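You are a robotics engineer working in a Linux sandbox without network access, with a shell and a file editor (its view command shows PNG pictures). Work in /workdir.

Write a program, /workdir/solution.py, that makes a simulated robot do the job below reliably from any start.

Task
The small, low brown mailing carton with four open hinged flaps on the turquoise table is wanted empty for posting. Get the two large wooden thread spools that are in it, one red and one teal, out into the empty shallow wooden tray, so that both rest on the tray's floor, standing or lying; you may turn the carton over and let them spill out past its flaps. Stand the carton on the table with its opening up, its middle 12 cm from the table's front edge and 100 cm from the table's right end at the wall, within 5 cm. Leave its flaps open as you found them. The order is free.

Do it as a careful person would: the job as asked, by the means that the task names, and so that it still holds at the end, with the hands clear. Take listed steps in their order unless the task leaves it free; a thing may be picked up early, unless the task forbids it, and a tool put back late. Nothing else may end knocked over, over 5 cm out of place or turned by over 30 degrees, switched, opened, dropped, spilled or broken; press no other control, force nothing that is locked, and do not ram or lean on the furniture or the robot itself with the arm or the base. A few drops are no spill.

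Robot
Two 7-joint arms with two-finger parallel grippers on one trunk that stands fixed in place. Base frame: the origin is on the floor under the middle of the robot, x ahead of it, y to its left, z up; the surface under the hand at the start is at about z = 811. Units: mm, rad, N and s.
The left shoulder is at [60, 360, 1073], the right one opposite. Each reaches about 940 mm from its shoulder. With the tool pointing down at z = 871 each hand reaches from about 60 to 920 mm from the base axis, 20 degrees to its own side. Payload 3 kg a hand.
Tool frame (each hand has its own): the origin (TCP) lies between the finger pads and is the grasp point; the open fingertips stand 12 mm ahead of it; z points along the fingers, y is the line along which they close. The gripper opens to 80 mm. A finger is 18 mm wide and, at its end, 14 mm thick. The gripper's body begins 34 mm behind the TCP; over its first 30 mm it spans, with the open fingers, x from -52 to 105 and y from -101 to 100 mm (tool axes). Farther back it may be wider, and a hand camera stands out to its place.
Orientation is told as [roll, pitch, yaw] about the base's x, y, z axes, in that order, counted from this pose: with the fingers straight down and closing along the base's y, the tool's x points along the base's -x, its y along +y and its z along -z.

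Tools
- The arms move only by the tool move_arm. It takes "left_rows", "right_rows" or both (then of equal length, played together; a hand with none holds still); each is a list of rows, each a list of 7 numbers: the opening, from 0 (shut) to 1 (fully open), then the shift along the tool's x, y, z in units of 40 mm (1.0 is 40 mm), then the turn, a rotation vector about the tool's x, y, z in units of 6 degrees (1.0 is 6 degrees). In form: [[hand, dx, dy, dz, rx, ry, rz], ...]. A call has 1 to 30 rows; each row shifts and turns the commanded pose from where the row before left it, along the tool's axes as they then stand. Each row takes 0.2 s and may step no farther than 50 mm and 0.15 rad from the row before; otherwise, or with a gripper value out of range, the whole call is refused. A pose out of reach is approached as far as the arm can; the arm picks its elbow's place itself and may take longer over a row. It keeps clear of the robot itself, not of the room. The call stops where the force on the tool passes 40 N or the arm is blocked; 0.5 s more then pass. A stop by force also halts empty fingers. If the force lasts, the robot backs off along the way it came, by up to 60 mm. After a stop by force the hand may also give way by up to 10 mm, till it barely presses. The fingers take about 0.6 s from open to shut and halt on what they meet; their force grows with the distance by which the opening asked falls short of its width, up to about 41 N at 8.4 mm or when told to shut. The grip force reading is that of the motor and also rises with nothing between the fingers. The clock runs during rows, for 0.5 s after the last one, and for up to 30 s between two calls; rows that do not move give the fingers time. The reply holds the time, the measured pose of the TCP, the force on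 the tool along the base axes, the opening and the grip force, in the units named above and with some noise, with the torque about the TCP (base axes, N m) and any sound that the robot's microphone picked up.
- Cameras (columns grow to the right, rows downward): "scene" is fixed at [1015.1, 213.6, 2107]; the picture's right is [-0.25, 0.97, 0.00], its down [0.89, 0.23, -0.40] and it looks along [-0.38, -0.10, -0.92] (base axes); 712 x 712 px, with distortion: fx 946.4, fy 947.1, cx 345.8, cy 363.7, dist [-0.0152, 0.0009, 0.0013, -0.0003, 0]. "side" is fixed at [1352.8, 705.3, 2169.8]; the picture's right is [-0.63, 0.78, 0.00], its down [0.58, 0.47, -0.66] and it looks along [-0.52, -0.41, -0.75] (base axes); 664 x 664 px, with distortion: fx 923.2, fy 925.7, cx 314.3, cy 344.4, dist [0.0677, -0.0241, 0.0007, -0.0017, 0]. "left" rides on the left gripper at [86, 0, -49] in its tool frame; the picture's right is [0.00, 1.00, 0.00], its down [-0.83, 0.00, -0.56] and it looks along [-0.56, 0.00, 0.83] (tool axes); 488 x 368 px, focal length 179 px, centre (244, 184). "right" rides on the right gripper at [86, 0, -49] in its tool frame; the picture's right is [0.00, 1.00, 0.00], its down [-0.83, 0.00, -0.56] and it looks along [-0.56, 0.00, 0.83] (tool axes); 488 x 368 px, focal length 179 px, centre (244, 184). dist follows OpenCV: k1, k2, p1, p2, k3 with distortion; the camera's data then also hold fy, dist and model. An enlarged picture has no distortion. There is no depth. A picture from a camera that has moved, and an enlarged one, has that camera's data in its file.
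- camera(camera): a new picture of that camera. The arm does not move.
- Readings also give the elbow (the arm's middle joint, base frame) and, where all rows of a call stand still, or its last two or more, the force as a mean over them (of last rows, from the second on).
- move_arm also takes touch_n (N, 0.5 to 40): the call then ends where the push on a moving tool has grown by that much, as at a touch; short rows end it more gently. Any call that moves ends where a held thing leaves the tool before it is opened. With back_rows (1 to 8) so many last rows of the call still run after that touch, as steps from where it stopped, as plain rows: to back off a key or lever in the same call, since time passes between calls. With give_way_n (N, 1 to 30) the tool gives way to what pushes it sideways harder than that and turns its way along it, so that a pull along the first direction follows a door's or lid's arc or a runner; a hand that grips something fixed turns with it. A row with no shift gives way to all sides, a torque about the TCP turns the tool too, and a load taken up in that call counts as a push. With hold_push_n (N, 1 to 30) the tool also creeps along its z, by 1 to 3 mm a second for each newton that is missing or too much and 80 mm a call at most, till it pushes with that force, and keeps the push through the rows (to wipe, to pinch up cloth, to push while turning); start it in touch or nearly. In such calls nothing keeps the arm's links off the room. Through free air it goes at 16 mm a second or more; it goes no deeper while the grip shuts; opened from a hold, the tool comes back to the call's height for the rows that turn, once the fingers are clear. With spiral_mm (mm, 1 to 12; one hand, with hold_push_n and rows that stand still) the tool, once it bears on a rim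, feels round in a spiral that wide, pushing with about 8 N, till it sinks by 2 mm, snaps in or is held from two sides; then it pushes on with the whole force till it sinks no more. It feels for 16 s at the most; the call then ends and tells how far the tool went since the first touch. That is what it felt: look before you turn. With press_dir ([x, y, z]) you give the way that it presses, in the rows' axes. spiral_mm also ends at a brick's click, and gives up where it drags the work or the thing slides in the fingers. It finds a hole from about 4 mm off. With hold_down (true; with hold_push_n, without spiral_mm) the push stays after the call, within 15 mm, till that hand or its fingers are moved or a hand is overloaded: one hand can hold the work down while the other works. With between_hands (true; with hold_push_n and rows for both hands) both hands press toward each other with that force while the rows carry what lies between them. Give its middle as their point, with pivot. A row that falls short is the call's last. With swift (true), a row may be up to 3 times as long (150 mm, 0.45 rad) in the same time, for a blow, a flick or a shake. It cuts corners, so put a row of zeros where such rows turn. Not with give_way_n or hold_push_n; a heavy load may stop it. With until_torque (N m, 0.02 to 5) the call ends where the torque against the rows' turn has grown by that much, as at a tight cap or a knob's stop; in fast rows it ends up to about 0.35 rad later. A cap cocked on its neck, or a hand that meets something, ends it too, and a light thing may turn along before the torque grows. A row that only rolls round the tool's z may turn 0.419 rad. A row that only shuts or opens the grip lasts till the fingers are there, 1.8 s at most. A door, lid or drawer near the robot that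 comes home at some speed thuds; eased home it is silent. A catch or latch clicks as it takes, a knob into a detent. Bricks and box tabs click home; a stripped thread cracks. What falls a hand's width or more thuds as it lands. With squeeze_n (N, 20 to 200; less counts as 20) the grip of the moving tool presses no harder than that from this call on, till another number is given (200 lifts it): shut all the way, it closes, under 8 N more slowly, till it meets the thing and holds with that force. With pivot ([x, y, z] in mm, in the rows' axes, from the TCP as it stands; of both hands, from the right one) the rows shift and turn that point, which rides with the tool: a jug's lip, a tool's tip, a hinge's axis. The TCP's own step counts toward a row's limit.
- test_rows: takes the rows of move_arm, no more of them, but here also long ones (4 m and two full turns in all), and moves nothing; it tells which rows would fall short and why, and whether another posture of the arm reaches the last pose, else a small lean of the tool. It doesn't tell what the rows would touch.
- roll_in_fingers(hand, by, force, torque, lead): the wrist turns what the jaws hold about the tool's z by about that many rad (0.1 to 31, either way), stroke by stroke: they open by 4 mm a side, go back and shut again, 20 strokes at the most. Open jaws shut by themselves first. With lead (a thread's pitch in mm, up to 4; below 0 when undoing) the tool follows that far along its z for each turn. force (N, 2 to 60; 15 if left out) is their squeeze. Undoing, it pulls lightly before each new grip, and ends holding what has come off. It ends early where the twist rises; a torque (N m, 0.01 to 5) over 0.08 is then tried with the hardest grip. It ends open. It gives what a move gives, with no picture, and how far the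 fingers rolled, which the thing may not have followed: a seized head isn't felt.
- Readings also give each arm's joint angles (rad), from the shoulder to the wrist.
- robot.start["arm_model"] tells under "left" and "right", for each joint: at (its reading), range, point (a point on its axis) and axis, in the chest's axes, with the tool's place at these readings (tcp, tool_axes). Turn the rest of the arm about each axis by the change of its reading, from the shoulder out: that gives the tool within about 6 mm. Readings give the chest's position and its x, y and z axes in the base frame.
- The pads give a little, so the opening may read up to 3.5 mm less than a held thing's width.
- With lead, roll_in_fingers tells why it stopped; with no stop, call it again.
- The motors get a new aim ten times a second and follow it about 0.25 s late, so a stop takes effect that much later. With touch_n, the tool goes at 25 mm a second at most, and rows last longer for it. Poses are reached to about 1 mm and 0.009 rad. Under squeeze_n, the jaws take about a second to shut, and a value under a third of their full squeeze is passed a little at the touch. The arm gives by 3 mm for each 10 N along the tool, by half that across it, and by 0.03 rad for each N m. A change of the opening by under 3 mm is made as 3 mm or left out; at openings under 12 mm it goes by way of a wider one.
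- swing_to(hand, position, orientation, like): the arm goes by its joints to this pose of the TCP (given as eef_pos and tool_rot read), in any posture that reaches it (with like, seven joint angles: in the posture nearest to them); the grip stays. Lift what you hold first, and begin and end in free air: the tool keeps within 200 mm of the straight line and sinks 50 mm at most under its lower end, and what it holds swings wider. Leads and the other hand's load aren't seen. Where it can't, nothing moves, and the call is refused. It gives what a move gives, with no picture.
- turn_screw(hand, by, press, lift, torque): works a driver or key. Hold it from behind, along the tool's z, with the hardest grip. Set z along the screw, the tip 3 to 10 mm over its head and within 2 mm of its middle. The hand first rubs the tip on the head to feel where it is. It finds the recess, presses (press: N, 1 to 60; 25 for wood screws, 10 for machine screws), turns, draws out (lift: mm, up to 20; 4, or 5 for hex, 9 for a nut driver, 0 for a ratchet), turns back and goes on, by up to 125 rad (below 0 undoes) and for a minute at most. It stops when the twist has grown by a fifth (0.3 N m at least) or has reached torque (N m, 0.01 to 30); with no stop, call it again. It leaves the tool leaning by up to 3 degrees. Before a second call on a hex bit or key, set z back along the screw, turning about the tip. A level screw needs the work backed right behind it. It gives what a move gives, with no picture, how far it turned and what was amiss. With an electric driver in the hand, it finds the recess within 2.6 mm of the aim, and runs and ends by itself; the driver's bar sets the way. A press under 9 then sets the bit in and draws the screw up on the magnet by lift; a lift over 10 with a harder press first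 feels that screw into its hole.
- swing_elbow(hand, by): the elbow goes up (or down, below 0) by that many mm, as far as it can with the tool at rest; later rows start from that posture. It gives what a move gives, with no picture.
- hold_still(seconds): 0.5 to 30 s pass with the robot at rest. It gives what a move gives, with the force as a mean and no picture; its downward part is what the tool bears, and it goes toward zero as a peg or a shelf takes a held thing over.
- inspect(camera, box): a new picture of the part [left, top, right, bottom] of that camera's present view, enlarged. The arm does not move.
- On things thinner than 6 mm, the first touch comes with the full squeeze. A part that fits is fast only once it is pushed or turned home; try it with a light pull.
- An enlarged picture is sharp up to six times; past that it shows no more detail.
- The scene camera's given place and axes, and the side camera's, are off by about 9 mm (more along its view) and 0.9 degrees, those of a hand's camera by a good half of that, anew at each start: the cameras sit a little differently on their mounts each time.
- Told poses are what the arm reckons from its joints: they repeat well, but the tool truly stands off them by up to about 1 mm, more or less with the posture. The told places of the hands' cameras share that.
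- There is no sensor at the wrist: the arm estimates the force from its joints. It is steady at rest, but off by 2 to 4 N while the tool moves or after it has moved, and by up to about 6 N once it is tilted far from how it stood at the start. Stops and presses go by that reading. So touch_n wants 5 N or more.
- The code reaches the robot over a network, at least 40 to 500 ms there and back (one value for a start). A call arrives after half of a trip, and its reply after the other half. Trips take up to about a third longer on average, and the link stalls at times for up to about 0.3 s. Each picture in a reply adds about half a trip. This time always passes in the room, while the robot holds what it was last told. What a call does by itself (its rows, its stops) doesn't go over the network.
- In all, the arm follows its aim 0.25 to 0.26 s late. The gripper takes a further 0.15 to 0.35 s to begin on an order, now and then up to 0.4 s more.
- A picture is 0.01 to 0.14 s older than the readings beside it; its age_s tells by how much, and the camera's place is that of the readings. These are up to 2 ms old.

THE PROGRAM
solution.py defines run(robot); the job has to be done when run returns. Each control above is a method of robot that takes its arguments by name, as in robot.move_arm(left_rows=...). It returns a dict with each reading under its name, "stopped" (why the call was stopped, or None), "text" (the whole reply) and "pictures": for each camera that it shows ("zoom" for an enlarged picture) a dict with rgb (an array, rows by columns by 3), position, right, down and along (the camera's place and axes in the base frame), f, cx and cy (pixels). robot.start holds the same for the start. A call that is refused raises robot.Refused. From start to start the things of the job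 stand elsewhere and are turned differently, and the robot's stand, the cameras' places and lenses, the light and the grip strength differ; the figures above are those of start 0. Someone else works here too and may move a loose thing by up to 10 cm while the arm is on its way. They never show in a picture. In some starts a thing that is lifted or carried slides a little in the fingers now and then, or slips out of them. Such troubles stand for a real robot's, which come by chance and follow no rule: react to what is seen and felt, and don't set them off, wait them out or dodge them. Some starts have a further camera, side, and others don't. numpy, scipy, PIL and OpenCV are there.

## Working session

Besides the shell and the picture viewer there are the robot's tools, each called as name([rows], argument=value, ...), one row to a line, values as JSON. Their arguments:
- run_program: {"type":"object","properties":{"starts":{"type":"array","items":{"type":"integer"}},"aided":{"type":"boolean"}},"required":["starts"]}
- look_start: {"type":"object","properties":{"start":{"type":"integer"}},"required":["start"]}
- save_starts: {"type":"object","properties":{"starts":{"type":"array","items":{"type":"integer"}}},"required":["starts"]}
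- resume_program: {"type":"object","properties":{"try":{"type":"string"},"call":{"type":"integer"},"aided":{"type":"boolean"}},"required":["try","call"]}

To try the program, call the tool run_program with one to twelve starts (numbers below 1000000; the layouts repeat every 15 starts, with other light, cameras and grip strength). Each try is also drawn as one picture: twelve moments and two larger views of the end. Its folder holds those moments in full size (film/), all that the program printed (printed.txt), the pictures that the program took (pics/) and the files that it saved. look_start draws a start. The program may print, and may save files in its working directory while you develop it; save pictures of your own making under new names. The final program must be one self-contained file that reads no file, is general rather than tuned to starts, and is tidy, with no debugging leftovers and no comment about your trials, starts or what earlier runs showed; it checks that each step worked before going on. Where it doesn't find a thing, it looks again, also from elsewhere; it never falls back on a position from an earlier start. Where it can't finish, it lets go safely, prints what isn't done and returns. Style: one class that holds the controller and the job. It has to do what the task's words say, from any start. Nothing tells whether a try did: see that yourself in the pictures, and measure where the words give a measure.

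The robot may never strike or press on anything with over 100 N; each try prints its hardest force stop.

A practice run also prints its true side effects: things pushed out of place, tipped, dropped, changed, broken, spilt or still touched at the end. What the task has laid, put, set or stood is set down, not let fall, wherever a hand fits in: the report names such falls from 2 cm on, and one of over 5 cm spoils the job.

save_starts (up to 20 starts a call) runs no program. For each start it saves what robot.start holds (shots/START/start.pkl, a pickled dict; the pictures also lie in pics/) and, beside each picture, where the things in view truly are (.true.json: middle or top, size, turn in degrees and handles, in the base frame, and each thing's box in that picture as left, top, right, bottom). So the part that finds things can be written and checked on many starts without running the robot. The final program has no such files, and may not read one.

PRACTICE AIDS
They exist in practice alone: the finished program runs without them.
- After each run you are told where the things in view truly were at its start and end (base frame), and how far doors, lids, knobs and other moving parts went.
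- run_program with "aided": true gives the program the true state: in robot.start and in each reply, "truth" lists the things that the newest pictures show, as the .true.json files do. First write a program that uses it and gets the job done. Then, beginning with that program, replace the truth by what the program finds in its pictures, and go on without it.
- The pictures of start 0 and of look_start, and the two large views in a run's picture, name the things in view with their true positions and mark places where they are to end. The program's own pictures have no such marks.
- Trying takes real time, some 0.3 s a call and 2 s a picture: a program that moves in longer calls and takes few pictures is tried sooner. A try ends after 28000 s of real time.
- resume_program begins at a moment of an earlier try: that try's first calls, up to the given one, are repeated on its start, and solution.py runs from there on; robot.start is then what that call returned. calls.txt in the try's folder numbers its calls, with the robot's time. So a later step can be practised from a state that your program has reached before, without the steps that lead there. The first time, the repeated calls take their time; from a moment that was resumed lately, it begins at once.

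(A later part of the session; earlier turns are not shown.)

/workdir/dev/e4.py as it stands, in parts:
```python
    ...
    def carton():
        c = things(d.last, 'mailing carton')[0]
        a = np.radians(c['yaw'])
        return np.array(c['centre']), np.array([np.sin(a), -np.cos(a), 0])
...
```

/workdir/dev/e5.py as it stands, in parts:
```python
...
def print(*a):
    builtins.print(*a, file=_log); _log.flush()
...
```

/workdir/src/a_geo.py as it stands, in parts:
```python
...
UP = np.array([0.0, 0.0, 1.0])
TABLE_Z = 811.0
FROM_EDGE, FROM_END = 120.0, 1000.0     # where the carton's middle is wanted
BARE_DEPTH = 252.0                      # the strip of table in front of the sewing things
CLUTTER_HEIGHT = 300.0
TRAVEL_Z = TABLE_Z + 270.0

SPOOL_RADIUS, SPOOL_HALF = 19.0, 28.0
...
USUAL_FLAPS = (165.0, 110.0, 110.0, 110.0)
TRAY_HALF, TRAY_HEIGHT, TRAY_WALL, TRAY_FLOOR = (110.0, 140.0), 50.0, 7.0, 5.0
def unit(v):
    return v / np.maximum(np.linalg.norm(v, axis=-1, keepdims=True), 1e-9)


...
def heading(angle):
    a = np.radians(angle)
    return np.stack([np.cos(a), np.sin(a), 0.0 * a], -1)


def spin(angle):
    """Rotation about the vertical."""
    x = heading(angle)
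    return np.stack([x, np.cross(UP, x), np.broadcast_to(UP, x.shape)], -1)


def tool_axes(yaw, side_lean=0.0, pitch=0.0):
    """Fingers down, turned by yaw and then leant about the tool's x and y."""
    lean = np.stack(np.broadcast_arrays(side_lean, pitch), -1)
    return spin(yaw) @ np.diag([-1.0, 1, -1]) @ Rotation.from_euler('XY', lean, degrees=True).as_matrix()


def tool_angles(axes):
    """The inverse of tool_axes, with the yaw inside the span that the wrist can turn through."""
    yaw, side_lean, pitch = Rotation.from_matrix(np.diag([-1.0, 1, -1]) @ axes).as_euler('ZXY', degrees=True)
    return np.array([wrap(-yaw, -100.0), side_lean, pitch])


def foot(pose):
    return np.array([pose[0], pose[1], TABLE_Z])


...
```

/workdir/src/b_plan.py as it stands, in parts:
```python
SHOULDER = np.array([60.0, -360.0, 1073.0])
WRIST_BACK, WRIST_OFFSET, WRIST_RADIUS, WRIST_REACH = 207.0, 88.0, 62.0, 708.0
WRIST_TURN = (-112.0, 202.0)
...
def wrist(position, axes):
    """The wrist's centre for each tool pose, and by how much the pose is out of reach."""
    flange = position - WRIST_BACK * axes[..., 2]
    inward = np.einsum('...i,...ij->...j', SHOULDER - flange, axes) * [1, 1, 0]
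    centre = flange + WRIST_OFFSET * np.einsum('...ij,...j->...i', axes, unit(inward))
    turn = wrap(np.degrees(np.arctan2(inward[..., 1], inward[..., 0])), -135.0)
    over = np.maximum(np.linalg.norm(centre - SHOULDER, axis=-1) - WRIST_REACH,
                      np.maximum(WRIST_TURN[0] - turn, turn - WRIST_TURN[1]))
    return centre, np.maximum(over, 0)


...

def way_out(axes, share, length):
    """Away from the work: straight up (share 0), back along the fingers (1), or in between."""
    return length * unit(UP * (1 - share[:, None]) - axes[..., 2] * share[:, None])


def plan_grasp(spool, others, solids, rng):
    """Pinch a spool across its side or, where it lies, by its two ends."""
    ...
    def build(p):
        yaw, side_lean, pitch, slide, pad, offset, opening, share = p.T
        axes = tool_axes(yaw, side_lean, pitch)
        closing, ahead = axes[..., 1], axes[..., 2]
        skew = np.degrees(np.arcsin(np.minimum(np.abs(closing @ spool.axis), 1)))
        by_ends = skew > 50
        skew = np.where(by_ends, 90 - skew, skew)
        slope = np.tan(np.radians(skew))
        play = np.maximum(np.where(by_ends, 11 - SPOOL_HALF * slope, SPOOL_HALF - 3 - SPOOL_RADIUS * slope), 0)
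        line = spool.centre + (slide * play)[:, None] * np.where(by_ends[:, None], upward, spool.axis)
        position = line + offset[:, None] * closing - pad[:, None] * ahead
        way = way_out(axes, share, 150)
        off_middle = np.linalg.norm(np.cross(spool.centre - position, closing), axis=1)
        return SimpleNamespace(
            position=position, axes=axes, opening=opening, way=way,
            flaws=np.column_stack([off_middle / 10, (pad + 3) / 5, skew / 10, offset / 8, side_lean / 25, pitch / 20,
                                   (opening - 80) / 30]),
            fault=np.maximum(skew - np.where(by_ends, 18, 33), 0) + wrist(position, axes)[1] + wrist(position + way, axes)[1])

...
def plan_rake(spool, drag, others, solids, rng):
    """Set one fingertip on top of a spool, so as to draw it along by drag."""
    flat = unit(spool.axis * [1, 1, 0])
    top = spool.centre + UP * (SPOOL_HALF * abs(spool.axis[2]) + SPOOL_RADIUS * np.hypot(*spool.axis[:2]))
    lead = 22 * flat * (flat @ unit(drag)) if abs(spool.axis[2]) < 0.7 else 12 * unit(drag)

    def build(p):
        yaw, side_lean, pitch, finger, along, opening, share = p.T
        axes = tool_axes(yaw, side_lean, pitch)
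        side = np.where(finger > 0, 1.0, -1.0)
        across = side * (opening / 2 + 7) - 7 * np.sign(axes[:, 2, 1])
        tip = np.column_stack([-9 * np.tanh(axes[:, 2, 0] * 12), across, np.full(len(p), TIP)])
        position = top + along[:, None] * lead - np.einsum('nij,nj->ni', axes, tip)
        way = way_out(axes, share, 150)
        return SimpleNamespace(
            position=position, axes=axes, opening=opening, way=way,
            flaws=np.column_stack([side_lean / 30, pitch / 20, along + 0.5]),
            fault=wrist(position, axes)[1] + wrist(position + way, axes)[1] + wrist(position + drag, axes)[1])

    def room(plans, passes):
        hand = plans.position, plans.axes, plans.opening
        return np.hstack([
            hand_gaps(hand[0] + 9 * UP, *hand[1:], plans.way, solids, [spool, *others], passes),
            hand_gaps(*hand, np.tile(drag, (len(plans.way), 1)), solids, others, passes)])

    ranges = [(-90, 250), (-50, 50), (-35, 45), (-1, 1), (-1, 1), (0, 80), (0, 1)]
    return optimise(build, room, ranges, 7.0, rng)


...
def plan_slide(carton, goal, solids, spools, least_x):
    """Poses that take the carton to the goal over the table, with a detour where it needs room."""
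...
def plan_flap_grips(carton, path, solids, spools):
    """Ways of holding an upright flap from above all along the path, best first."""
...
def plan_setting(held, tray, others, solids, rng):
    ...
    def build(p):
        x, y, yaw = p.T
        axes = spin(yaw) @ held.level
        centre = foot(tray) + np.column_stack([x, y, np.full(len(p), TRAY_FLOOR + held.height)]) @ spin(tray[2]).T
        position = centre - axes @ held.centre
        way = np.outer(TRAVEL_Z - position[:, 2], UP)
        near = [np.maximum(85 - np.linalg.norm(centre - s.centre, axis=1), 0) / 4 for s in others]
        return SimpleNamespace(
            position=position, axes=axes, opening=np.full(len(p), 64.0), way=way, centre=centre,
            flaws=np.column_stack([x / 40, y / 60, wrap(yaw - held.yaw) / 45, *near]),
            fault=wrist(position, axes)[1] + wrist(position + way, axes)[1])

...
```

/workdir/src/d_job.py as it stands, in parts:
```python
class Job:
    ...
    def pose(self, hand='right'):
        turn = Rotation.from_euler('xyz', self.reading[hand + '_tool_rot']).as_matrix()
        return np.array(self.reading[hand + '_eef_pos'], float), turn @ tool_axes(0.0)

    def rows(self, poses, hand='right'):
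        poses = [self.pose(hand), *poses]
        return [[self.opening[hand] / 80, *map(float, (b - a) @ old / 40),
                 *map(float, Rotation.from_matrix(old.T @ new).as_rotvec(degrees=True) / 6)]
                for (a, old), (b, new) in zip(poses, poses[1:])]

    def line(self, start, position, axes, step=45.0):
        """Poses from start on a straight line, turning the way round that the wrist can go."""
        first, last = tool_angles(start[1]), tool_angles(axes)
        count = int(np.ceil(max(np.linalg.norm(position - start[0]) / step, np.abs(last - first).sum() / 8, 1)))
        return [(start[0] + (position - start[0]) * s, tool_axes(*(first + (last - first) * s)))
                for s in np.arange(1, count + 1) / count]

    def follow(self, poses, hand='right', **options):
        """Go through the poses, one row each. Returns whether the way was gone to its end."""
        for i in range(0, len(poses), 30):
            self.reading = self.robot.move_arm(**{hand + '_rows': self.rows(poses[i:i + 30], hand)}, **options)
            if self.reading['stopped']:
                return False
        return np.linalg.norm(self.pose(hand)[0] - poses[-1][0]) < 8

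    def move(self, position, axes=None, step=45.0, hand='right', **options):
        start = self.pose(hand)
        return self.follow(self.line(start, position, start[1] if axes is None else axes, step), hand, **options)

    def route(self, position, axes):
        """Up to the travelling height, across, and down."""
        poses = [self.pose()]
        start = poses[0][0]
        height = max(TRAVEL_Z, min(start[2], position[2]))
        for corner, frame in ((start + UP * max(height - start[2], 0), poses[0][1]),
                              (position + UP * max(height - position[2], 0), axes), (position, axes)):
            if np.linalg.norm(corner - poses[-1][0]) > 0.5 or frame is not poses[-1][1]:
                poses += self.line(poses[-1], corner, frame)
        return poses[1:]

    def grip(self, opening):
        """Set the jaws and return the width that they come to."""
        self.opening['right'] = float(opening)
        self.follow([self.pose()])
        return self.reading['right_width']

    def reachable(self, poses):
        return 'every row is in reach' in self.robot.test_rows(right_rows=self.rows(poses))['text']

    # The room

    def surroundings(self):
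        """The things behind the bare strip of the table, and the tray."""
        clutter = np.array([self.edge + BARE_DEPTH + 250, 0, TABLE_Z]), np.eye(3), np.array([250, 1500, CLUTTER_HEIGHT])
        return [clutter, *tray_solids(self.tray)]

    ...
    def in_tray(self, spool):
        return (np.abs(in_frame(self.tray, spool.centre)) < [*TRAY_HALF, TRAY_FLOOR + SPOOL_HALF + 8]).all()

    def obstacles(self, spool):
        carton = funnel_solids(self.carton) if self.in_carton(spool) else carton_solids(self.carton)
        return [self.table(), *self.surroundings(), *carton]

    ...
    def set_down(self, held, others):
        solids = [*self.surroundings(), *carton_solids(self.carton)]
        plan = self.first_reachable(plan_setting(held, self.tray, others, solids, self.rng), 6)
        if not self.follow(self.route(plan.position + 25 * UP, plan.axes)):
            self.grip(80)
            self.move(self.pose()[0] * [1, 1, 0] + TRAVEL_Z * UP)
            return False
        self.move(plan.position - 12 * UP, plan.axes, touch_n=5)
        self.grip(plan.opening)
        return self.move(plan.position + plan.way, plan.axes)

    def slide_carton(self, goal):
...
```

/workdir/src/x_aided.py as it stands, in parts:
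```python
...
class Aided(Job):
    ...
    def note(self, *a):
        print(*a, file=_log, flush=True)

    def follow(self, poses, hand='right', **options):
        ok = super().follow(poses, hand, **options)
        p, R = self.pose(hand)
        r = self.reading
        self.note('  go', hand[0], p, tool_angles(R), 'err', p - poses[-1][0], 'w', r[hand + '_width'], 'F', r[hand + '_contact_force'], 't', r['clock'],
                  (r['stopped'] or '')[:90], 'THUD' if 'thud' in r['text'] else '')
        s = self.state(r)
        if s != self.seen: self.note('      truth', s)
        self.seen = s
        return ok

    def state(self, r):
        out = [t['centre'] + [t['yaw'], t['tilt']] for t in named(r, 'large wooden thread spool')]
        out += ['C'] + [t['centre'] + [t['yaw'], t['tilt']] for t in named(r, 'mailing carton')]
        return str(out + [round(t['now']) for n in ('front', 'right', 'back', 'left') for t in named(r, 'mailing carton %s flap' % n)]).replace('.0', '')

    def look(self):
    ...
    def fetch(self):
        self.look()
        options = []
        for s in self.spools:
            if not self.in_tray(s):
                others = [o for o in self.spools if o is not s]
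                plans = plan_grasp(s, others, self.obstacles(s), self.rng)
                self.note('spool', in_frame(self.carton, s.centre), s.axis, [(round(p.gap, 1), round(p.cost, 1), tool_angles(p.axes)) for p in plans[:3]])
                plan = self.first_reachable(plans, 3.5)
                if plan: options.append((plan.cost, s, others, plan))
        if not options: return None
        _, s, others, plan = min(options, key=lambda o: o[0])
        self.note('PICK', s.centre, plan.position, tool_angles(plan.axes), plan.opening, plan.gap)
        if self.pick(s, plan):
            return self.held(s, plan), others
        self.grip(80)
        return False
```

```bash
cd /workdir; cut -c1-210 runs/008_start8/log.txt
```

```text
  go l [ 330.8  559.8 1219.8] [-0.2 -0.1  0. ] err [ 0.8 -0.2 -0.2] w 79.9 F [-0.7, -0.2, -0.9] t 3.2  
      truth [[688, 60, 843, -90, 0], [632, 60, 843, -90, 0], 'C', [660, 60, 859, -90, 0], 165, 110, 110]
WORKPOSE False
spool [-28.   0.  32.] [0. 0. 1.] [(np.float64(7.1), np.float64(6.0), array([213.8,  -8.8,  23.3])), (np.float64(7.0), np.float64(6.1), array([213.8,  -8.8,  23.4])), (np.float64(7.1), np.float64(6.1), array([1
spool [28. -0. 32.] [0. 0. 1.] [(np.float64(7.3), np.float64(1.7), array([23.5, -0.9, 17.3])), (np.float64(7.2), np.float64(1.7), array([23.5, -1. , 17.2])), (np.float64(7.2), np.float64(1.7), array([23.5, -0.9
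PICK [632.  60. 843.] [631.4  59.4 852.1] [23.5 -0.9 17.3] 78.14886638321589 7.2515869140625
  go r [ 637.5   51.2 1082.4] [22.5 -0.9 16.5] err [ -0.7 -10.8  80.5] w 79.9 F [0.6, -0.3, -0.3] t 8.2  
      truth [[688, 60, 843, -90, 0], [632, 60, 843, -90, 0], 'C', [660, 60, 859, -90, 0], 165, 110, 110, 110]
  go r [ 637.3   50.6 1082.7] [22.5 -1.  16.5] err [-0.2 -0.6  0.3] w 79.9 F [1.1, -0.5, 0.0] t 9.0  
spool [-28.   0.  32.] [0. 0. 1.] [(np.float64(7.0), np.float64(6.0), array([213.8,  -8.7,  23.3])), (np.float64(7.0), np.float64(6.1), array([213.8,  -8.8,  23.4])), (np.float64(7.0), np.float64(6.1), array([2
spool [28. -0. 32.] [0. 0. 1.] [(np.float64(7.2), np.float64(1.7), array([-23.6,   1.8,  17.1])), (np.float64(7.2), np.float64(1.7), array([-23.4,   0.7,  17.3])), (np.float64(7.4), np.float64(1.8), array([-6.7
PICK [632.  60. 843.] [631.4  60.4 852.1] [-23.6   1.8  17.1] 75.35118516953968 7.2254638671875
  go r [ 633.4   59.6 1002.3] [-23.4   1.9  17.1] err [-0.4 -0.   0.2] w 74.9 F [0.4, -0.9, -1.0] t 14.1  
  go r [632.8  60.7 897.2] [-23.5   1.8  17. ] err [0.7 0.6 0.1] w 74.9 F [1.8, 0.0, -0.3] t 15.8  
  go r [632.4  60.2 851.7] [-23.8   1.7  16.9] err [ 1.  -0.2 -0.4] w 74.9 F [-0.2, -0.8, -0.6] t 19.8  
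  go r [632.2  60.1 851.4] [-23.8   1.7  16.9] err [-0.2 -0.1 -0.3] w 36.6 F [-0.2, -0.8, -0.5] t 21.5  
  go r [ 632.9   59.3 1002.6] [-23.8   1.7  16.9] err [-0.9 -0.3  0.5] w 36.6 F [1.0, -0.5, -1.6] t 23.5  
      truth [[688, 60, 843, -90, 0], [633, 59, 994, -90, 0], 'C', [660, 60, 859, -90, 0], 165, 110, 110, 110]
  go r [ 664.7 -269.   877.6] [-23.6  -0.2  17.2] err [ 0.3  0.7 -0.5] w 36.6 F [0.1, -0.5, -1.1] t 27.8  
      truth [[688, 60, 843, -90, 0], [665, -269, 869, -90, 1], 'C', [660, 60, 859, -90, 0], 165, 110, 110]
  go r [ 664.8 -269.1  852.5] [-23.6  -0.1  17.2] err [ 0.4  0.6 11.4] w 36.6 F [0.8, -1.1, -0.1] t 29.8 stopped in row 1 (right hand): the force on the tool changed by as much as was asked; the  
      truth [[688, 60, 843, -90, 0], [665, -269, 844, -90, 1], 'C', [660, 60, 859, -90, 0], 165, 110, 110]
  go r [ 664.7 -269.   852.5] [-23.5  -0.1  17.2] err [-0.1  0.1  0. ] w 63.4 F [0.5, -0.9, -0.4] t 31.1  
      truth [[688, 60, 843, -90, 0], [665, -268, 844, -90, 0], 'C', [660, 60, 859, -90, 0], 165, 110, 110]
  go r [ 663.6 -270.3 1081.3] [-23.7   0.2  17. ] err [-0.8 -0.6  0.3] w 63.4 F [-0.4, -1.1, -0.6] t 32.9  
spool [-28.   0.  32.] [0. 0. 1.] [(np.float64(7.0), np.float64(3.2), array([157.5,   3.8,  31.9])), (np.float64(7.2), np.float64(3.3), array([159.2,   3.8,  32.5])), (np.float64(7.1), np.float64(3.3), array([1
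PICK [688.  60. 843.] [687.9  57.4 846.2] [157.5   3.8  31.9] 74.78621737823957 7.0333251953125
  go r [637.7  72.9 986.9] [157.5   4.1  31.9] err [0.5 0.7 0.3] w 74.6 F [1.0, 0.7, -0.1] t 40.5  
      truth [[688, 60, 843, -90, 0], [665, -268, 844, -90, 0], 'C', [660, 60, 859, -90, 0], 165, 110, 110, 110]
  go r [672.8  61.6 888. ] [157.5   4.   31.9] err [ 0.1 -0.2 -0.4] w 74.6 F [-0.1, 0.3, 0.8] t 42.2  
  go r [687.6  57.4 846.3] [157.4   3.9  31.8] err [-0.3  0.   0.1] w 74.6 F [0.9, 0.5, 0.8] t 46.2  
  go r [687.6  57.5 846.4] [157.5   3.6  32. ] err [0.  0.1 0.1] w 37.0 F [0.5, -0.4, 0.8] t 48.2  
      truth [[687, 58, 843, -91, 0], [665, -268, 844, -90, 0], 'C', [660, 60, 859, -90, 0], 166, 110, 110, 110]
  go r [637.5  71.7 985.6] [157.6   4.   31.7] err [ 0.3 -0.5 -1. ] w 37.0 F [-0.2, 1.2, -0.5] t 50.0  
      truth [[636, 72, 982, -91, 1], [665, -268, 844, -90, 0], 'C', [660, 60, 859, -90, 0], 166, 110, 110, 110]
  go r [ 668.1 -352.9  874. ] [125.7   0.1  32. ] err [0.6 0.4 1.6] w 36.6 F [0.8, -1.2, 0.7] t 55.0  
      truth [[667, -352, 871, -123, 3], [665, -268, 844, -90, 0], 'C', [660, 60, 859, -90, 0], 110]
  go r [ 666.6 -353.7  847.9] [125.7   0.   32. ] err [-0.9 -0.4 12.5] w 36.3 F [1.6, -0.3, 0.8] t 57.0 stopped in row 1 (right hand): the force on the tool changed by as much as was asked; the  
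      truth [[666, -353, 845, -123, 2], [665, -268, 844, -90, 0], 'C', [660, 60, 859, -90, 0], 110]
  go r [ 666.6 -353.8  847.8] [125.7   0.   32. ] err [ 0.  -0.1 -0.1] w 64.4 F [1.6, -0.4, 1.0] t 58.3  
      truth [[665, -353, 844, -123, 0], [665, -268, 844, -90, 0], 'C', [660, 60, 859, -90, 0], 110]
  go r [ 668.6 -353.2 1081.8] [125.8   0.   31.8] err [1.1 0.1 0.8] w 64.4 F [0.6, -0.6, 0.1] t 60.3  
flap 1 [  0. -20.   0.] 0.0 11
  go r [ 660.5 -108.1 1034. ] [ -0.2 -20.    0.2] err [ 0.5 -0.6 -0.6] w 44.6 F [-0.3, 1.3, -0.6] t 66.5  
      truth [[665, -353, 844, -123, 0], [665, -268, 844, -90, 0], 'C', [660, 60, 859, -90, 0], 166, 110, 110, 110]
  go r [ 660.   -98.9 1010.9] [ -0.2 -20.    0.1] err [ 0.   0.1 -0.2] w 44.6 F [0.0, -0.4, -1.8] t 67.5  
  go r [660.4 -83.2 968.7] [ -0.1 -20.   -0. ] err [ 0.4  0.4 -0.1] w 44.6 F [0.3, -1.0, 0.1] t 69.9  
  go r [660.5 -83.4 968.8] [ -0.  -20.1  -0.3] err [ 0.1 -0.2  0.1] w 3.3 F [0.1, -1.1, -0.6] t 71.5  
  go r [659.9  57.8 968.9] [  0.3 -19.8  -0.1] err [-0.1  1.4  0.1] w 3.3 F [-1.0, -0.4, -0.3] t 74.2  
      truth [[665, -353, 844, -123, 0], [665, -268, 844, -90, 0], 'C', [658, 201, 859, -90, 0], 166, 110, 110, 110]
  go r [659.8  57.7 968.9] [  0.3 -19.8  -0.1] err [-0.1 -0.1  0. ] w 43.2 F [-0.7, -0.8, -0.8] t 75.4  
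  go r [ 659.4   33.  1034.7] [  0.2 -19.8  -0.1] err [-0.4 -1.  -0.1] w 43.2 F [-0.1, -0.4, -1.6] t 76.4  
GOAL True 660.0 200.0
```

```bash
cd /workdir; head -c 2500 runs/008_start8/calls.txt; cat > /tmp/t.py <<'EOF'
for f in ('a_geo','b_plan','d_job'): exec(open(f'src/{f}.py').read())
np.set_printoptions(precision=1, suppress=True, linewidth=200)
j=Job.__new__(Job); j.edge=540; j.tray=np.array([665,-270,0.]); j.carton=np.array([660,60,-180,*USUAL_FLAPS])
path=plan_slide(j.carton,[640,0,-90],j.surroundings(),[],595)
print(path)
if path is not None: print(plan_flap_grips(j.carton,path,j.surroundings(),[])[:3])
EOF
python3 /tmp/t.py
```

```text
1 3.2 s move_arm
2 4.5 s test_rows
3 5.7 s test_rows
4 8.2 s move_arm
5 9.0 s move_arm
6 10.2 s test_rows
7 10.3 s test_rows
8 10.5 s test_rows
9 11.7 s test_rows
10 14.1 s move_arm
11 15.8 s move_arm
12 17.4 s hold_still
13 19.8 s move_arm
14 21.5 s move_arm
15 23.5 s move_arm
16 24.2 s test_rows
17 27.8 s move_arm
18 29.8 s move_arm
19 31.1 s move_arm
20 32.9 s move_arm
21 34.1 s test_rows
22 40.5 s move_arm
23 42.2 s move_arm
24 43.8 s hold_still
25 46.2 s move_arm
26 48.2 s move_arm
27 50.0 s move_arm
28 50.7 s test_rows
29 55.0 s move_arm
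30 57.0 s move_arm
31 58.3 s move_arm
32 60.3 s move_arm
33 60.7 s test_rows
34 66.5 s move_arm
35 67.5 s move_arm
36 69.9 s move_arm
37 71.5 s move_arm
38 74.2 s move_arm
39 75.4 s move_arm
40 76.4 s move_arm
[[ 660.    60.  -180. ]
 [ 650.    60.  -180. ]
 [ 640.    60.  -180. ]
 [ 630.    60.  -180. ]
 [ 629.    57.  -175.5]
 [ 628.    54.  -171. ]
 [ 627.    51.  -166.5]
 [ 626.    48.  -162. ]
 [ 625.    45.  -157.5]
 [ 624.    42.  -153. ]
 [ 623.    39.  -148.5]
 [ 622.    36.  -144. ]
 [ 621.    33.  -139.5]
 [ 620.    30.  -135. ]
 [ 619.    27.  -130.5]
 [ 618.    24.  -126. ]
 [ 617.    21.  -121.5]
 [ 616.    18.  -117. ]
 [ 615.    15.  -112.5]
 [ 614.    12.  -108. ]
 [ 613.     9.  -103.5]
 [ 612.     6.   -99. ]
 [ 611.     3.   -94.5]
 [ 610.     0.   -90. ]
 [ 620.     0.   -90. ]
 [ 630.     0.   -90. ]
 [ 640.     0.   -90. ]]
[]
```

```bash
cd /workdir; python3 - <<'EOF'
s=open('src/x_aided.py').read()
s=s.replace("""        s = self.state(r)
""","""        if not ok and not r['stopped']: self.note('      SHORT', [l for l in r['text'].split('\\n') if 'joint' in l or not l.startswith(('left', 'right', 'chest', 'clock'))])
        s = self.state(r)
""")
s=s.replace("""    def state(self, r):""","""    def reachable(self, poses):
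        text = self.robot.test_rows(right_rows=self.rows(poses))['text']
        if 'every row is in reach' not in text: self.note('      TEST', len(poses), text[:600])
        return 'every row is in reach' in text

    def state(self, r):""")
s=s.replace("[(round(p.gap, 1), round(p.cost, 1), tool_angles(p.axes)) for p in plans[:3]]","*[np.r_[p.gap, p.cost, tool_angles(p.axes)] for p in plans[:3]]")
open('src/x_aided.py','w').write(s)
EOF
cat > src/x_t1.py <<'EOF'
def run(robot):
    j = Aided(robot)
    j.move(np.array([330, 560, 1220.0]), tool_axes(0.0), hand='left')
    j.look()
    for i in range(2):
        got = j.fetch()
        if got is not False: break
EOF
cat src/a_geo.py src/b_plan.py src/d_job.py src/x_aided.py src/x_t1.py > solution.py
```

```text
(no output)
```

run_program(starts=[8], aided=true)

```text
start 8: the program ran to its end; ended at 23 s after 15 calls; force stops 0; side effects: spool is still touched; picture: runs/009_start8/film.png
truly, at the start (base frame, mm): large wooden thread spool middle [688.0, 60.0, 843.0], turned -90.0 degrees; wool tray top [665.0, -270.0, 816.0], turned -90.0 degrees; large wooden thread spool middle [632.0, 60.0, 843.0], turned -90.0 degrees; mailing carton middle [660.0, 60.0, 859.0], turned -90.0 degrees; turquoise table top top [890.0, -100.0, 811.0], turned -90.0 degrees; mailing carton left flap middle [660.0, 194.0, 943.0], turned to 110.0 degrees (shut 0.0, open 170.0); mailing carton right flap middle [660.0, -75.0, 943.0], turned to 110.0 degrees (shut 0.0, open 170.0); white carton front flap middle [875.0, -346.0, 1042.0], turned to 62.0 degrees (shut 0.0, open 170.0); mailing carton front flap middle [534.0, 60.0, 919.0], turned to 165.2 degrees (shut 0.0, open 170.0); wool tray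 middle [665.0, -270.0, 836.0], turned -90.0 degrees; cream sewing machine pattern dial middle [829.0, 142.0, 991.0], turned to 0.0 degrees (shut 0.0, open 90.0); mailing carton back flap middle [760.0, 60.0, 948.0], turned to 110.0 degrees (shut 0.0, open 170.0); white carton left flap middle [965.0, -257.0, 984.0], turned to -0.0 degrees (shut 0.0, open 170.0); small plastic thread spool middle [890.0, 225.0, 1072.0], turned -11.0 degrees; cream sewing machine start button middle [845.0, 382.0, 1011.0], slid to -0.0 (shut 0.0, open 4.0); cream sewing machine stitch length dial middle [829.0, 142.0, 916.0], turned to 90.0 degrees (shut 0.0, open 180.0)
truly, at the end (base frame, mm): large wooden thread spool middle [688.0, 60.0, 843.0], turned -90.0 degrees; wool tray top [665.0, -270.0, 816.0], turned -90.0 degrees; large wooden thread spool middle [634.0, 59.0, 993.0], turned -91.0 degrees; mailing carton middle [660.0, 60.0, 859.0], turned -90.0 degrees; turquoise table top top [890.0, -100.0, 811.0], turned -90.0 degrees; mailing carton front flap middle [534.0, 60.0, 919.0], turned to 165.2 degrees (shut 0.0, open 170.0); mailing carton back flap middle [760.0, 60.0, 948.0], turned to 110.0 degrees (shut 0.0, open 170.0); mailing carton right flap middle [660.0, -75.0, 943.0], turned to 110.0 degrees (shut 0.0, open 170.0); mailing carton left flap middle [660.0, 194.0, 943.0], turned to 110.0 degrees (shut 0.0, open 170.0); cream sewing machine pattern dial middle [829.0, 142.0, 991.0], turned to 0.0 degrees (shut 0.0, open 90.0); cream sewing machine stitch length dial middle [829.0, 142.0, 916.0], turned to 90.0 degrees (shut 0.0, open 180.0); cream sewing machine power switch middle [801.0, 115.0, 837.0], turned to -0.0 degrees (shut 0.0, open 40.0); cream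 sewing machine handwheel middle [890.0, 80.0, 991.0], turned to 0.0 degrees (shut 0.0, open 360.0); quilt block middle [850.0, -10.0, 813.0], turned -90.0 degrees; small plastic thread spool middle [890.0, 225.0, 1072.0], turned -11.0 degrees; cream sewing machine middle [890.0, 260.0, 935.0], turned -90.0 degrees
truly, parts that move: mailing carton left flap turns from 0 (shut) to 170 (open) degrees: 110 at the start, 110 to 110 on the way, 110 at the end; mailing carton right flap turns from 0 (shut) to 170 (open) degrees: 110 at the start, 110 to 110 on the way, 110 at the end; white carton front flap turns from 0 (shut) to 170 (open) degrees: 62 at the start, 62 to 62 on the way, 62 at the end; mailing carton front flap turns from 0 (shut) to 170 (open) degrees: 165.2 at the start, 165.2 to 165.2 on the way, 165.2 at the end; cream sewing machine pattern dial turns from 0 (shut) to 90 (open) degrees: 0 at the start, 0 to 0 on the way, 0 at the end; mailing carton back flap turns from 0 (shut) to 170 (open) degrees: 110 at the start, 110 to 110 on the way, 110 at the end; white carton left flap turns from 0 (shut) to 170 (open) degrees: -0 at the start, -0 to -0 on the way, -0 at the end; cream sewing machine start button slides from 0 (shut) to 4 (open) mm: -0 at the start, -0 to -0 on the way, -0 at the end
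```

```bash
cd /workdir; cut -c1-700 runs/009_start8/log.txt | grep -v truth
```

```text
  go l [ 329.5  559.6 1219.3] [-0.3  0.1 -0.2] err [-0.5 -0.4 -0.7] w 79.9 F [0.7, -1.7, -0.3] t 2.4  
spool [-28.   0.  32.] [0. 0. 1.] [  7.1   6.  213.8  -8.8  23.3] [  7.    6.1 213.8  -8.8  23.4] [  7.1   6.1 146.2   8.9  23.8]
spool [28. -0. 32.] [0. 0. 1.] [ 7.3  1.7 23.5 -0.9 17.3] [ 7.2  1.7 23.5 -1.  17.2] [ 7.2  1.7 23.5 -0.9 17.2]
PICK [632.  60. 843.] [631.4  59.4 852.1] [23.5 -0.9 17.3] 78.14886638321589 7.2515869140625
  go r [ 638.2   48.9 1083.3] [22.3 -0.9 16.6] err [ -0.  -13.1  81.4] w 79.9 F [1.0, -0.9, -1.3] t 7.3  
      SHORT ['left_joint angles: [-0.138, -0.756, -0.339, 2.325, -0.232, 1.545, -0.386]', 'right_joint angles: [0.52, 0.969, 0.227, 0.51, -0.096, 1.95, 0.26]', "right joints allow a turn about the tool's z of: [1.92, -4.014]"]
  go r [ 638.2   48.5 1083.8] [22.3 -1.  16.6] err [ 0.  -0.4  0.5] w 79.9 F [1.2, -0.7, -1.2] t 8.2  
spool [-28.   0.  32.] [0. 0. 1.] [  7.    6.  213.8  -8.7  23.3] [  7.    6.1 213.8  -8.8  23.4] [  7.    6.1 213.6  -8.9  23.8]
      TEST 19 right hand would fall short: row 1, 2, 3, 4, 5, 6 (row 1: the arm is stretched; short by 5.0 mm and 0.192 rad; another posture of the arm reaches the last pose)
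      TEST 19 right hand would fall short: row 1, 2, 3, 4, 5 (row 1: the arm is stretched; short by 5.0 mm and 0.192 rad; another posture of the arm reaches the last pose)
      TEST 19 right hand would fall short: row 1, 2, 3, 4, 5, 6 (row 1: the arm is stretched; short by 5.0 mm and 0.192 rad; another posture of the arm reaches the last pose)
spool [28. -0. 32.] [0. 0. 1.] [  7.2   1.7 -23.6   1.8  17.1] [  7.2   1.7 -23.4   0.7  17.3] [ 7.4  1.8 -6.7  0.6 17.7]
PICK [632.  60. 843.] [631.4  60.4 852.1] [-23.6   1.8  17.1] 75.35118516953968 7.2254638671875
  go r [ 633.9   59.7 1002.3] [-23.6   1.8  16.9] err [0.1 0.1 0.2] w 74.9 F [0.1, -0.3, 0.0] t 13.3  
  go r [632.4  59.6 896.8] [-23.5   1.9  16.8] err [ 0.3 -0.5 -0.3] w 74.9 F [0.3, -0.3, -0.5] t 15.0  
  go r [631.8  61.  852. ] [-23.5   1.6  17.3] err [ 0.4  0.6 -0.1] w 74.9 F [0.3, -0.5, 0.0] t 19.1  
  go r [631.8  61.  852. ] [-23.5   1.6  17.2] err [0. 0. 0.] w 36.6 F [0.3, -0.3, -0.1] t 21.0  
  go r [ 633.3   59.5 1002.2] [-23.5   1.6  17.2] err [-0.5 -0.1  0.1] w 36.6 F [-0.4, -0.7, -2.1] t 23.1  
```

```bash
cd /workdir; python3 - <<'EOF'
s=open('src/a_geo.py').read()
s=s.replace("BARE_DEPTH = 252.0 ","BARE_DEPTH = 268.0 ").replace("TRAVEL_Z = TABLE_Z + 270.0","CLEAR_Z = TABLE_Z + 198.0               # safely above the flaps")
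open('src/a_geo.py','w').write(s)
s=open('src/b_plan.py').read()
s=s.replace('''def way_out(axes, share, length):
    """Away from the work: straight up (share 0), back along the fingers (1), or in between."""
    return length * unit(UP * (1 - share[:, None]) - axes[..., 2] * share[:, None])
''','''def way_out(axes, share, rise):
    """Away from the work: straight up (share 0), back along the fingers (1), or in between."""
    way = UP * (1 - share[:, None]) - axes[..., 2] * share[:, None]
    return way * rise / way[:, 2:]


def half_height(spool):
    return SPOOL_HALF * abs(spool.axis[2]) + SPOOL_RADIUS * np.hypot(*spool.axis[:2])
''')
s=s.replace('''        way = way_out(axes, share, 150)
        off''','''        way = way_out(axes, share, CLEAR_Z - spool.centre[2] + half_height(spool))
        off''')
s=s.replace("way = way_out(axes, share, 150)","way = way_out(axes, share, CLEAR_Z + 20 - top[2])")
s=s.replace("top = spool.centre + UP * (SPOOL_HALF * abs(spool.axis[2]) + SPOOL_RADIUS * np.hypot(*spool.axis[:2]))","top = spool.centre + UP * half_height(spool)")
s=s.replace("way = np.outer(TRAVEL_Z - position[:, 2], UP)","way = np.tile((CLEAR_Z - TABLE_Z - TRAY_FLOOR) * UP, (len(p), 1))")
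open('src/b_plan.py','w').write(s)
s=open('src/d_job.py').read()
a=s.index("    def route("); b=s.index("    def grip(")
s=s[:a]+'''    def route(self, position, axes):
        """A line through the free air above the things, drawn in where it would leave the arm's reach."""
        poses = self.line(self.pose(), position, axes, 40)
        inward = [unit((SHOULDER - p) * [1, 1, 0]) * np.maximum(wrist(p, a)[2], 0) * 1.1 for p, a in poses]
        return [(p + shift, a) for (p, a), shift in zip(poses, inward)]

'''+s[b:]
s=s.replace("self.route(plan.position + 25 * UP, plan.axes)):","self.route(plan.position + plan.way, plan.axes)) or not self.move(plan.position + 25 * UP, plan.axes):")
s=s.replace("TRAVEL_Z * UP","(CLEAR_Z + 30) * UP")
open('src/d_job.py','w').write(s)
s=open('src/b_plan.py').read()
s=s.replace('''    """The wrist's centre for each tool pose, and by how much the pose is out of reach."""''','''    """For each tool pose: the wrist's centre, how far it is past any limit, and past the arm's length."""''')
s=s.replace('''    over = np.maximum(np.linalg.norm(centre - SHOULDER, axis=-1) - WRIST_REACH,
                      np.maximum(WRIST_TURN[0] - turn, turn - WRIST_TURN[1]))
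    return centre, np.maximum(over, 0)''','''    stretch = np.maximum(np.linalg.norm(centre - SHOULDER, axis=-1) - WRIST_REACH, 0)
    return centre, np.maximum(stretch, np.maximum(WRIST_TURN[0] - turn, turn - WRIST_TURN[1])), stretch''')
open('src/b_plan.py','w').write(s)
EOF
cat > /tmp/t.py <<'EOF'
for f in ('a_geo','b_plan','d_job'): exec(open(f'src/{f}.py').read())
np.set_printoptions(precision=1, suppress=True, linewidth=200)
import sys
rng=np.random.default_rng(0)
L={0:(840,-50,602,88,-181),1:(840,-100,604,3,-92),2:(890,-50,640,136,180),4:(890,0,660,160,180),5:(890,-50,643,137,89),7:(890,-50,660,110,180),8:(890,-100,660,60,180),'4near':(890,0,625,130,180),'4turn':(890,0,640,100,-90),'5turn':(890,-50,625,100,150)}
for k in list(L)[int(sys.argv[1])::2]:
    Tx,Ty,x,y,a=L[k]
    j=Job.__new__(Job); j.edge=Tx-350; j.tray=np.array([Tx-225,Ty-170,0.]); j.carton=C=np.array([x,y,a,*USUAL_FLAPS])
    def sp(v,u,ax=None):
        return SimpleNamespace(centre=foot(C)+spin(C[2])@[v,u,4+(28 if ax is None else 19)],axis=UP if ax is None else heading(C[2]+ax))
    out=[]
    for a,o in (((28,0),[(-28,0)]),((-28,0),[(28,0)]),((28,0),[]),((-28,0),[]),((17,75),[]),((17,-75),[]),((-17,75),[]),((-17,-75),[])):
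        s=sp(*a); P=plan_grasp(s,[sp(*x) for x in o],j.obstacles(s),rng)
        out.append('%4.1f(%4d,%3d,%3d)'%(P[0].gap,*tool_angles(P[0].axes)) if P else '        none      ')
    print('%6s'%k,*out,flush=True)
EOF
export OMP_NUM_THREADS=1 OPENBLAS_NUM_THREADS=1; python3 /tmp/t.py 0 & python3 /tmp/t.py 1; wait
```

```text
     0  7.3(  22,  0, 17)  7.0( 212, -8, 23)  7.3( -26,  0, 20)  7.2( 163,  3, 33)  6.7( 129,-22, 20)  6.6( 228, 22, 20)  5.9(  43, 28, 16)  6.1( -45,-28, 17)
     1  7.2( 111,  0, 17)  7.1( -58, -8, 23)  7.4( 112, -1, 20)  7.2( -71, -4, 32)  6.6( 218,-21, 19)  6.6( -42, 22, 20)  5.5( 130, 21, 15)  6.3(  42,-30, 20)
     2  7.2( -24, -5, 18)  7.0( 213, -8, 23)  7.0( 214, 15, -1)  7.2( 162,  3, 33)  3.5( 142,-23, 26)  6.6( 229, 22, 20)  6.0( 140,-20, 44)  6.0( -44,-28, 17)
     4  7.1( 215, 15,  0)  7.0( 213, -8, 23)  7.0( 215, 15, -1)  7.1( 160,  4, 32) -1.1( -63,  9, -4)  6.6( 229, 22, 20)  4.2( 142,-12, 44)  6.1( -44,-28, 17)
     5  7.1( -68,  1, 16)  6.8( 243,-12, -1)  7.1( -68,  0, 16)  7.3( 120,  0, 29)  3.1(  44,-26, 11)  6.6( 135, 21, 22)  3.9( -59, 21, 24)  5.6( 227,-28, 12)
     7  7.2( -22, -1, 17)  7.0( 213, -8, 23)  7.2( -23, -4, 17)  7.3( 160,  4, 32)  5.3( 138,-22, 25)  6.6( 229, 22, 20)  6.0( 139,-19, 44)  6.2( -44,-28, 17)
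     8  7.2( -23,  0, 17)  7.0( 213, -8, 23)  7.3( -25,  1, 20)  7.3( 159,  4, 32)  6.2( 130,-26, 24)  6.6( 229, 22, 20)  5.9(  43, 27, 15)  6.1( -44,-27, 18)
 4near  7.2( -23,  0, 17)  7.1( 213, -8, 23)  7.3( -24,  0, 20)  7.3( 164,  3, 33)  5.1( 137,-24, 25)  6.6( 229, 22, 20)  6.0( 139,-20, 44)  5.9( -43,-27, 15)
 4turn  7.3( 113,  0, 17)  7.0( -56, -8, 23)  7.5( 115, -1, 20)  7.3( -69, -4, 32)  6.8( 220,-21, 20)  6.8( -40, 21, 20)  5.7( 132, 22, 15)  6.0( -49, 19, 44)
 5turn  7.3(  -6,  0, 17)  7.3( 118,  4, 25)  7.3( -55,  1, 20)  7.3( 148,  0, 34)  5.0( 100,-20, 19)  4.4( 200, 18, 18)  4.2(  14, 28, 15)  3.3( -73,-18, 14)
```

```bash
cd /workdir; cat > src/x_t1.py <<'EOF'
def run(robot):
    j = Aided(robot)
    j.move(np.array([330, 560, 1220.0]), tool_axes(0.0), hand='left')
    j.follow(j.route(np.array([500, -20, 1150.0]), tool_axes(0.0, 0.0, 10.0)))
    moved = 0
    for i in range(7):
        got = j.fetch()
        if got is None:
            if all(j.in_tray(s) for s in j.spools) or moved: break
            moved = 1
            j.note('HANDY', j.slide_carton([j.edge + 80, j.tray[1] + 295, j.carton[2]]))
        if got: j.set_down(*got)
        j.follow(j.route(np.array([500, -20, 1150.0]), tool_axes(tool_angles(j.pose()[1])[0], 0.0, 10.0)))
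    j.look()
    across = abs(heading(j.carton[2])[1])
    j.note('GOAL', j.slide_carton([j.edge + 120 - 12 * across, j.end + 1000, j.carton[2]]), j.edge + 120, j.end + 1000)
    j.look()
    j.note('END', [j.in_tray(s) for s in j.spools], j.carton)
EOF
cat > dev/ev.py <<'EOF'
import sys,re
for d in sys.argv[1:]:
    print('==',d)
    L=open(d+'/log.txt').read().split('\n')
    for i,l in enumerate(L):
        if l.startswith('PICK'): print('  ',l[:100])
        elif l.startswith(('HANDY','GOAL','END','RAKE','TILT','DROP')): print('  ',l[:150])
        elif l.startswith('spool'):
            m=re.findall(r'[-\d.]+',l)
            if abs(abs(float(m[0]))-28)>2 or abs(float(m[1]))>2: print('  ',l[:120])
        elif 'SHORT' in l or 'TEST' in l: print('  ',l.strip()[:200])
        elif 'stopped' in l and not ('as much as' in l and re.search(r' w 3[67]',l)) or 'THUD' in l:
            print('  ',l.strip()[:200]); print('     ',L[i+1].strip()[:150])
EOF
cat src/a_geo.py src/b_plan.py src/d_job.py src/x_aided.py src/x_t1.py > solution.py
```

```text
(no output)
```

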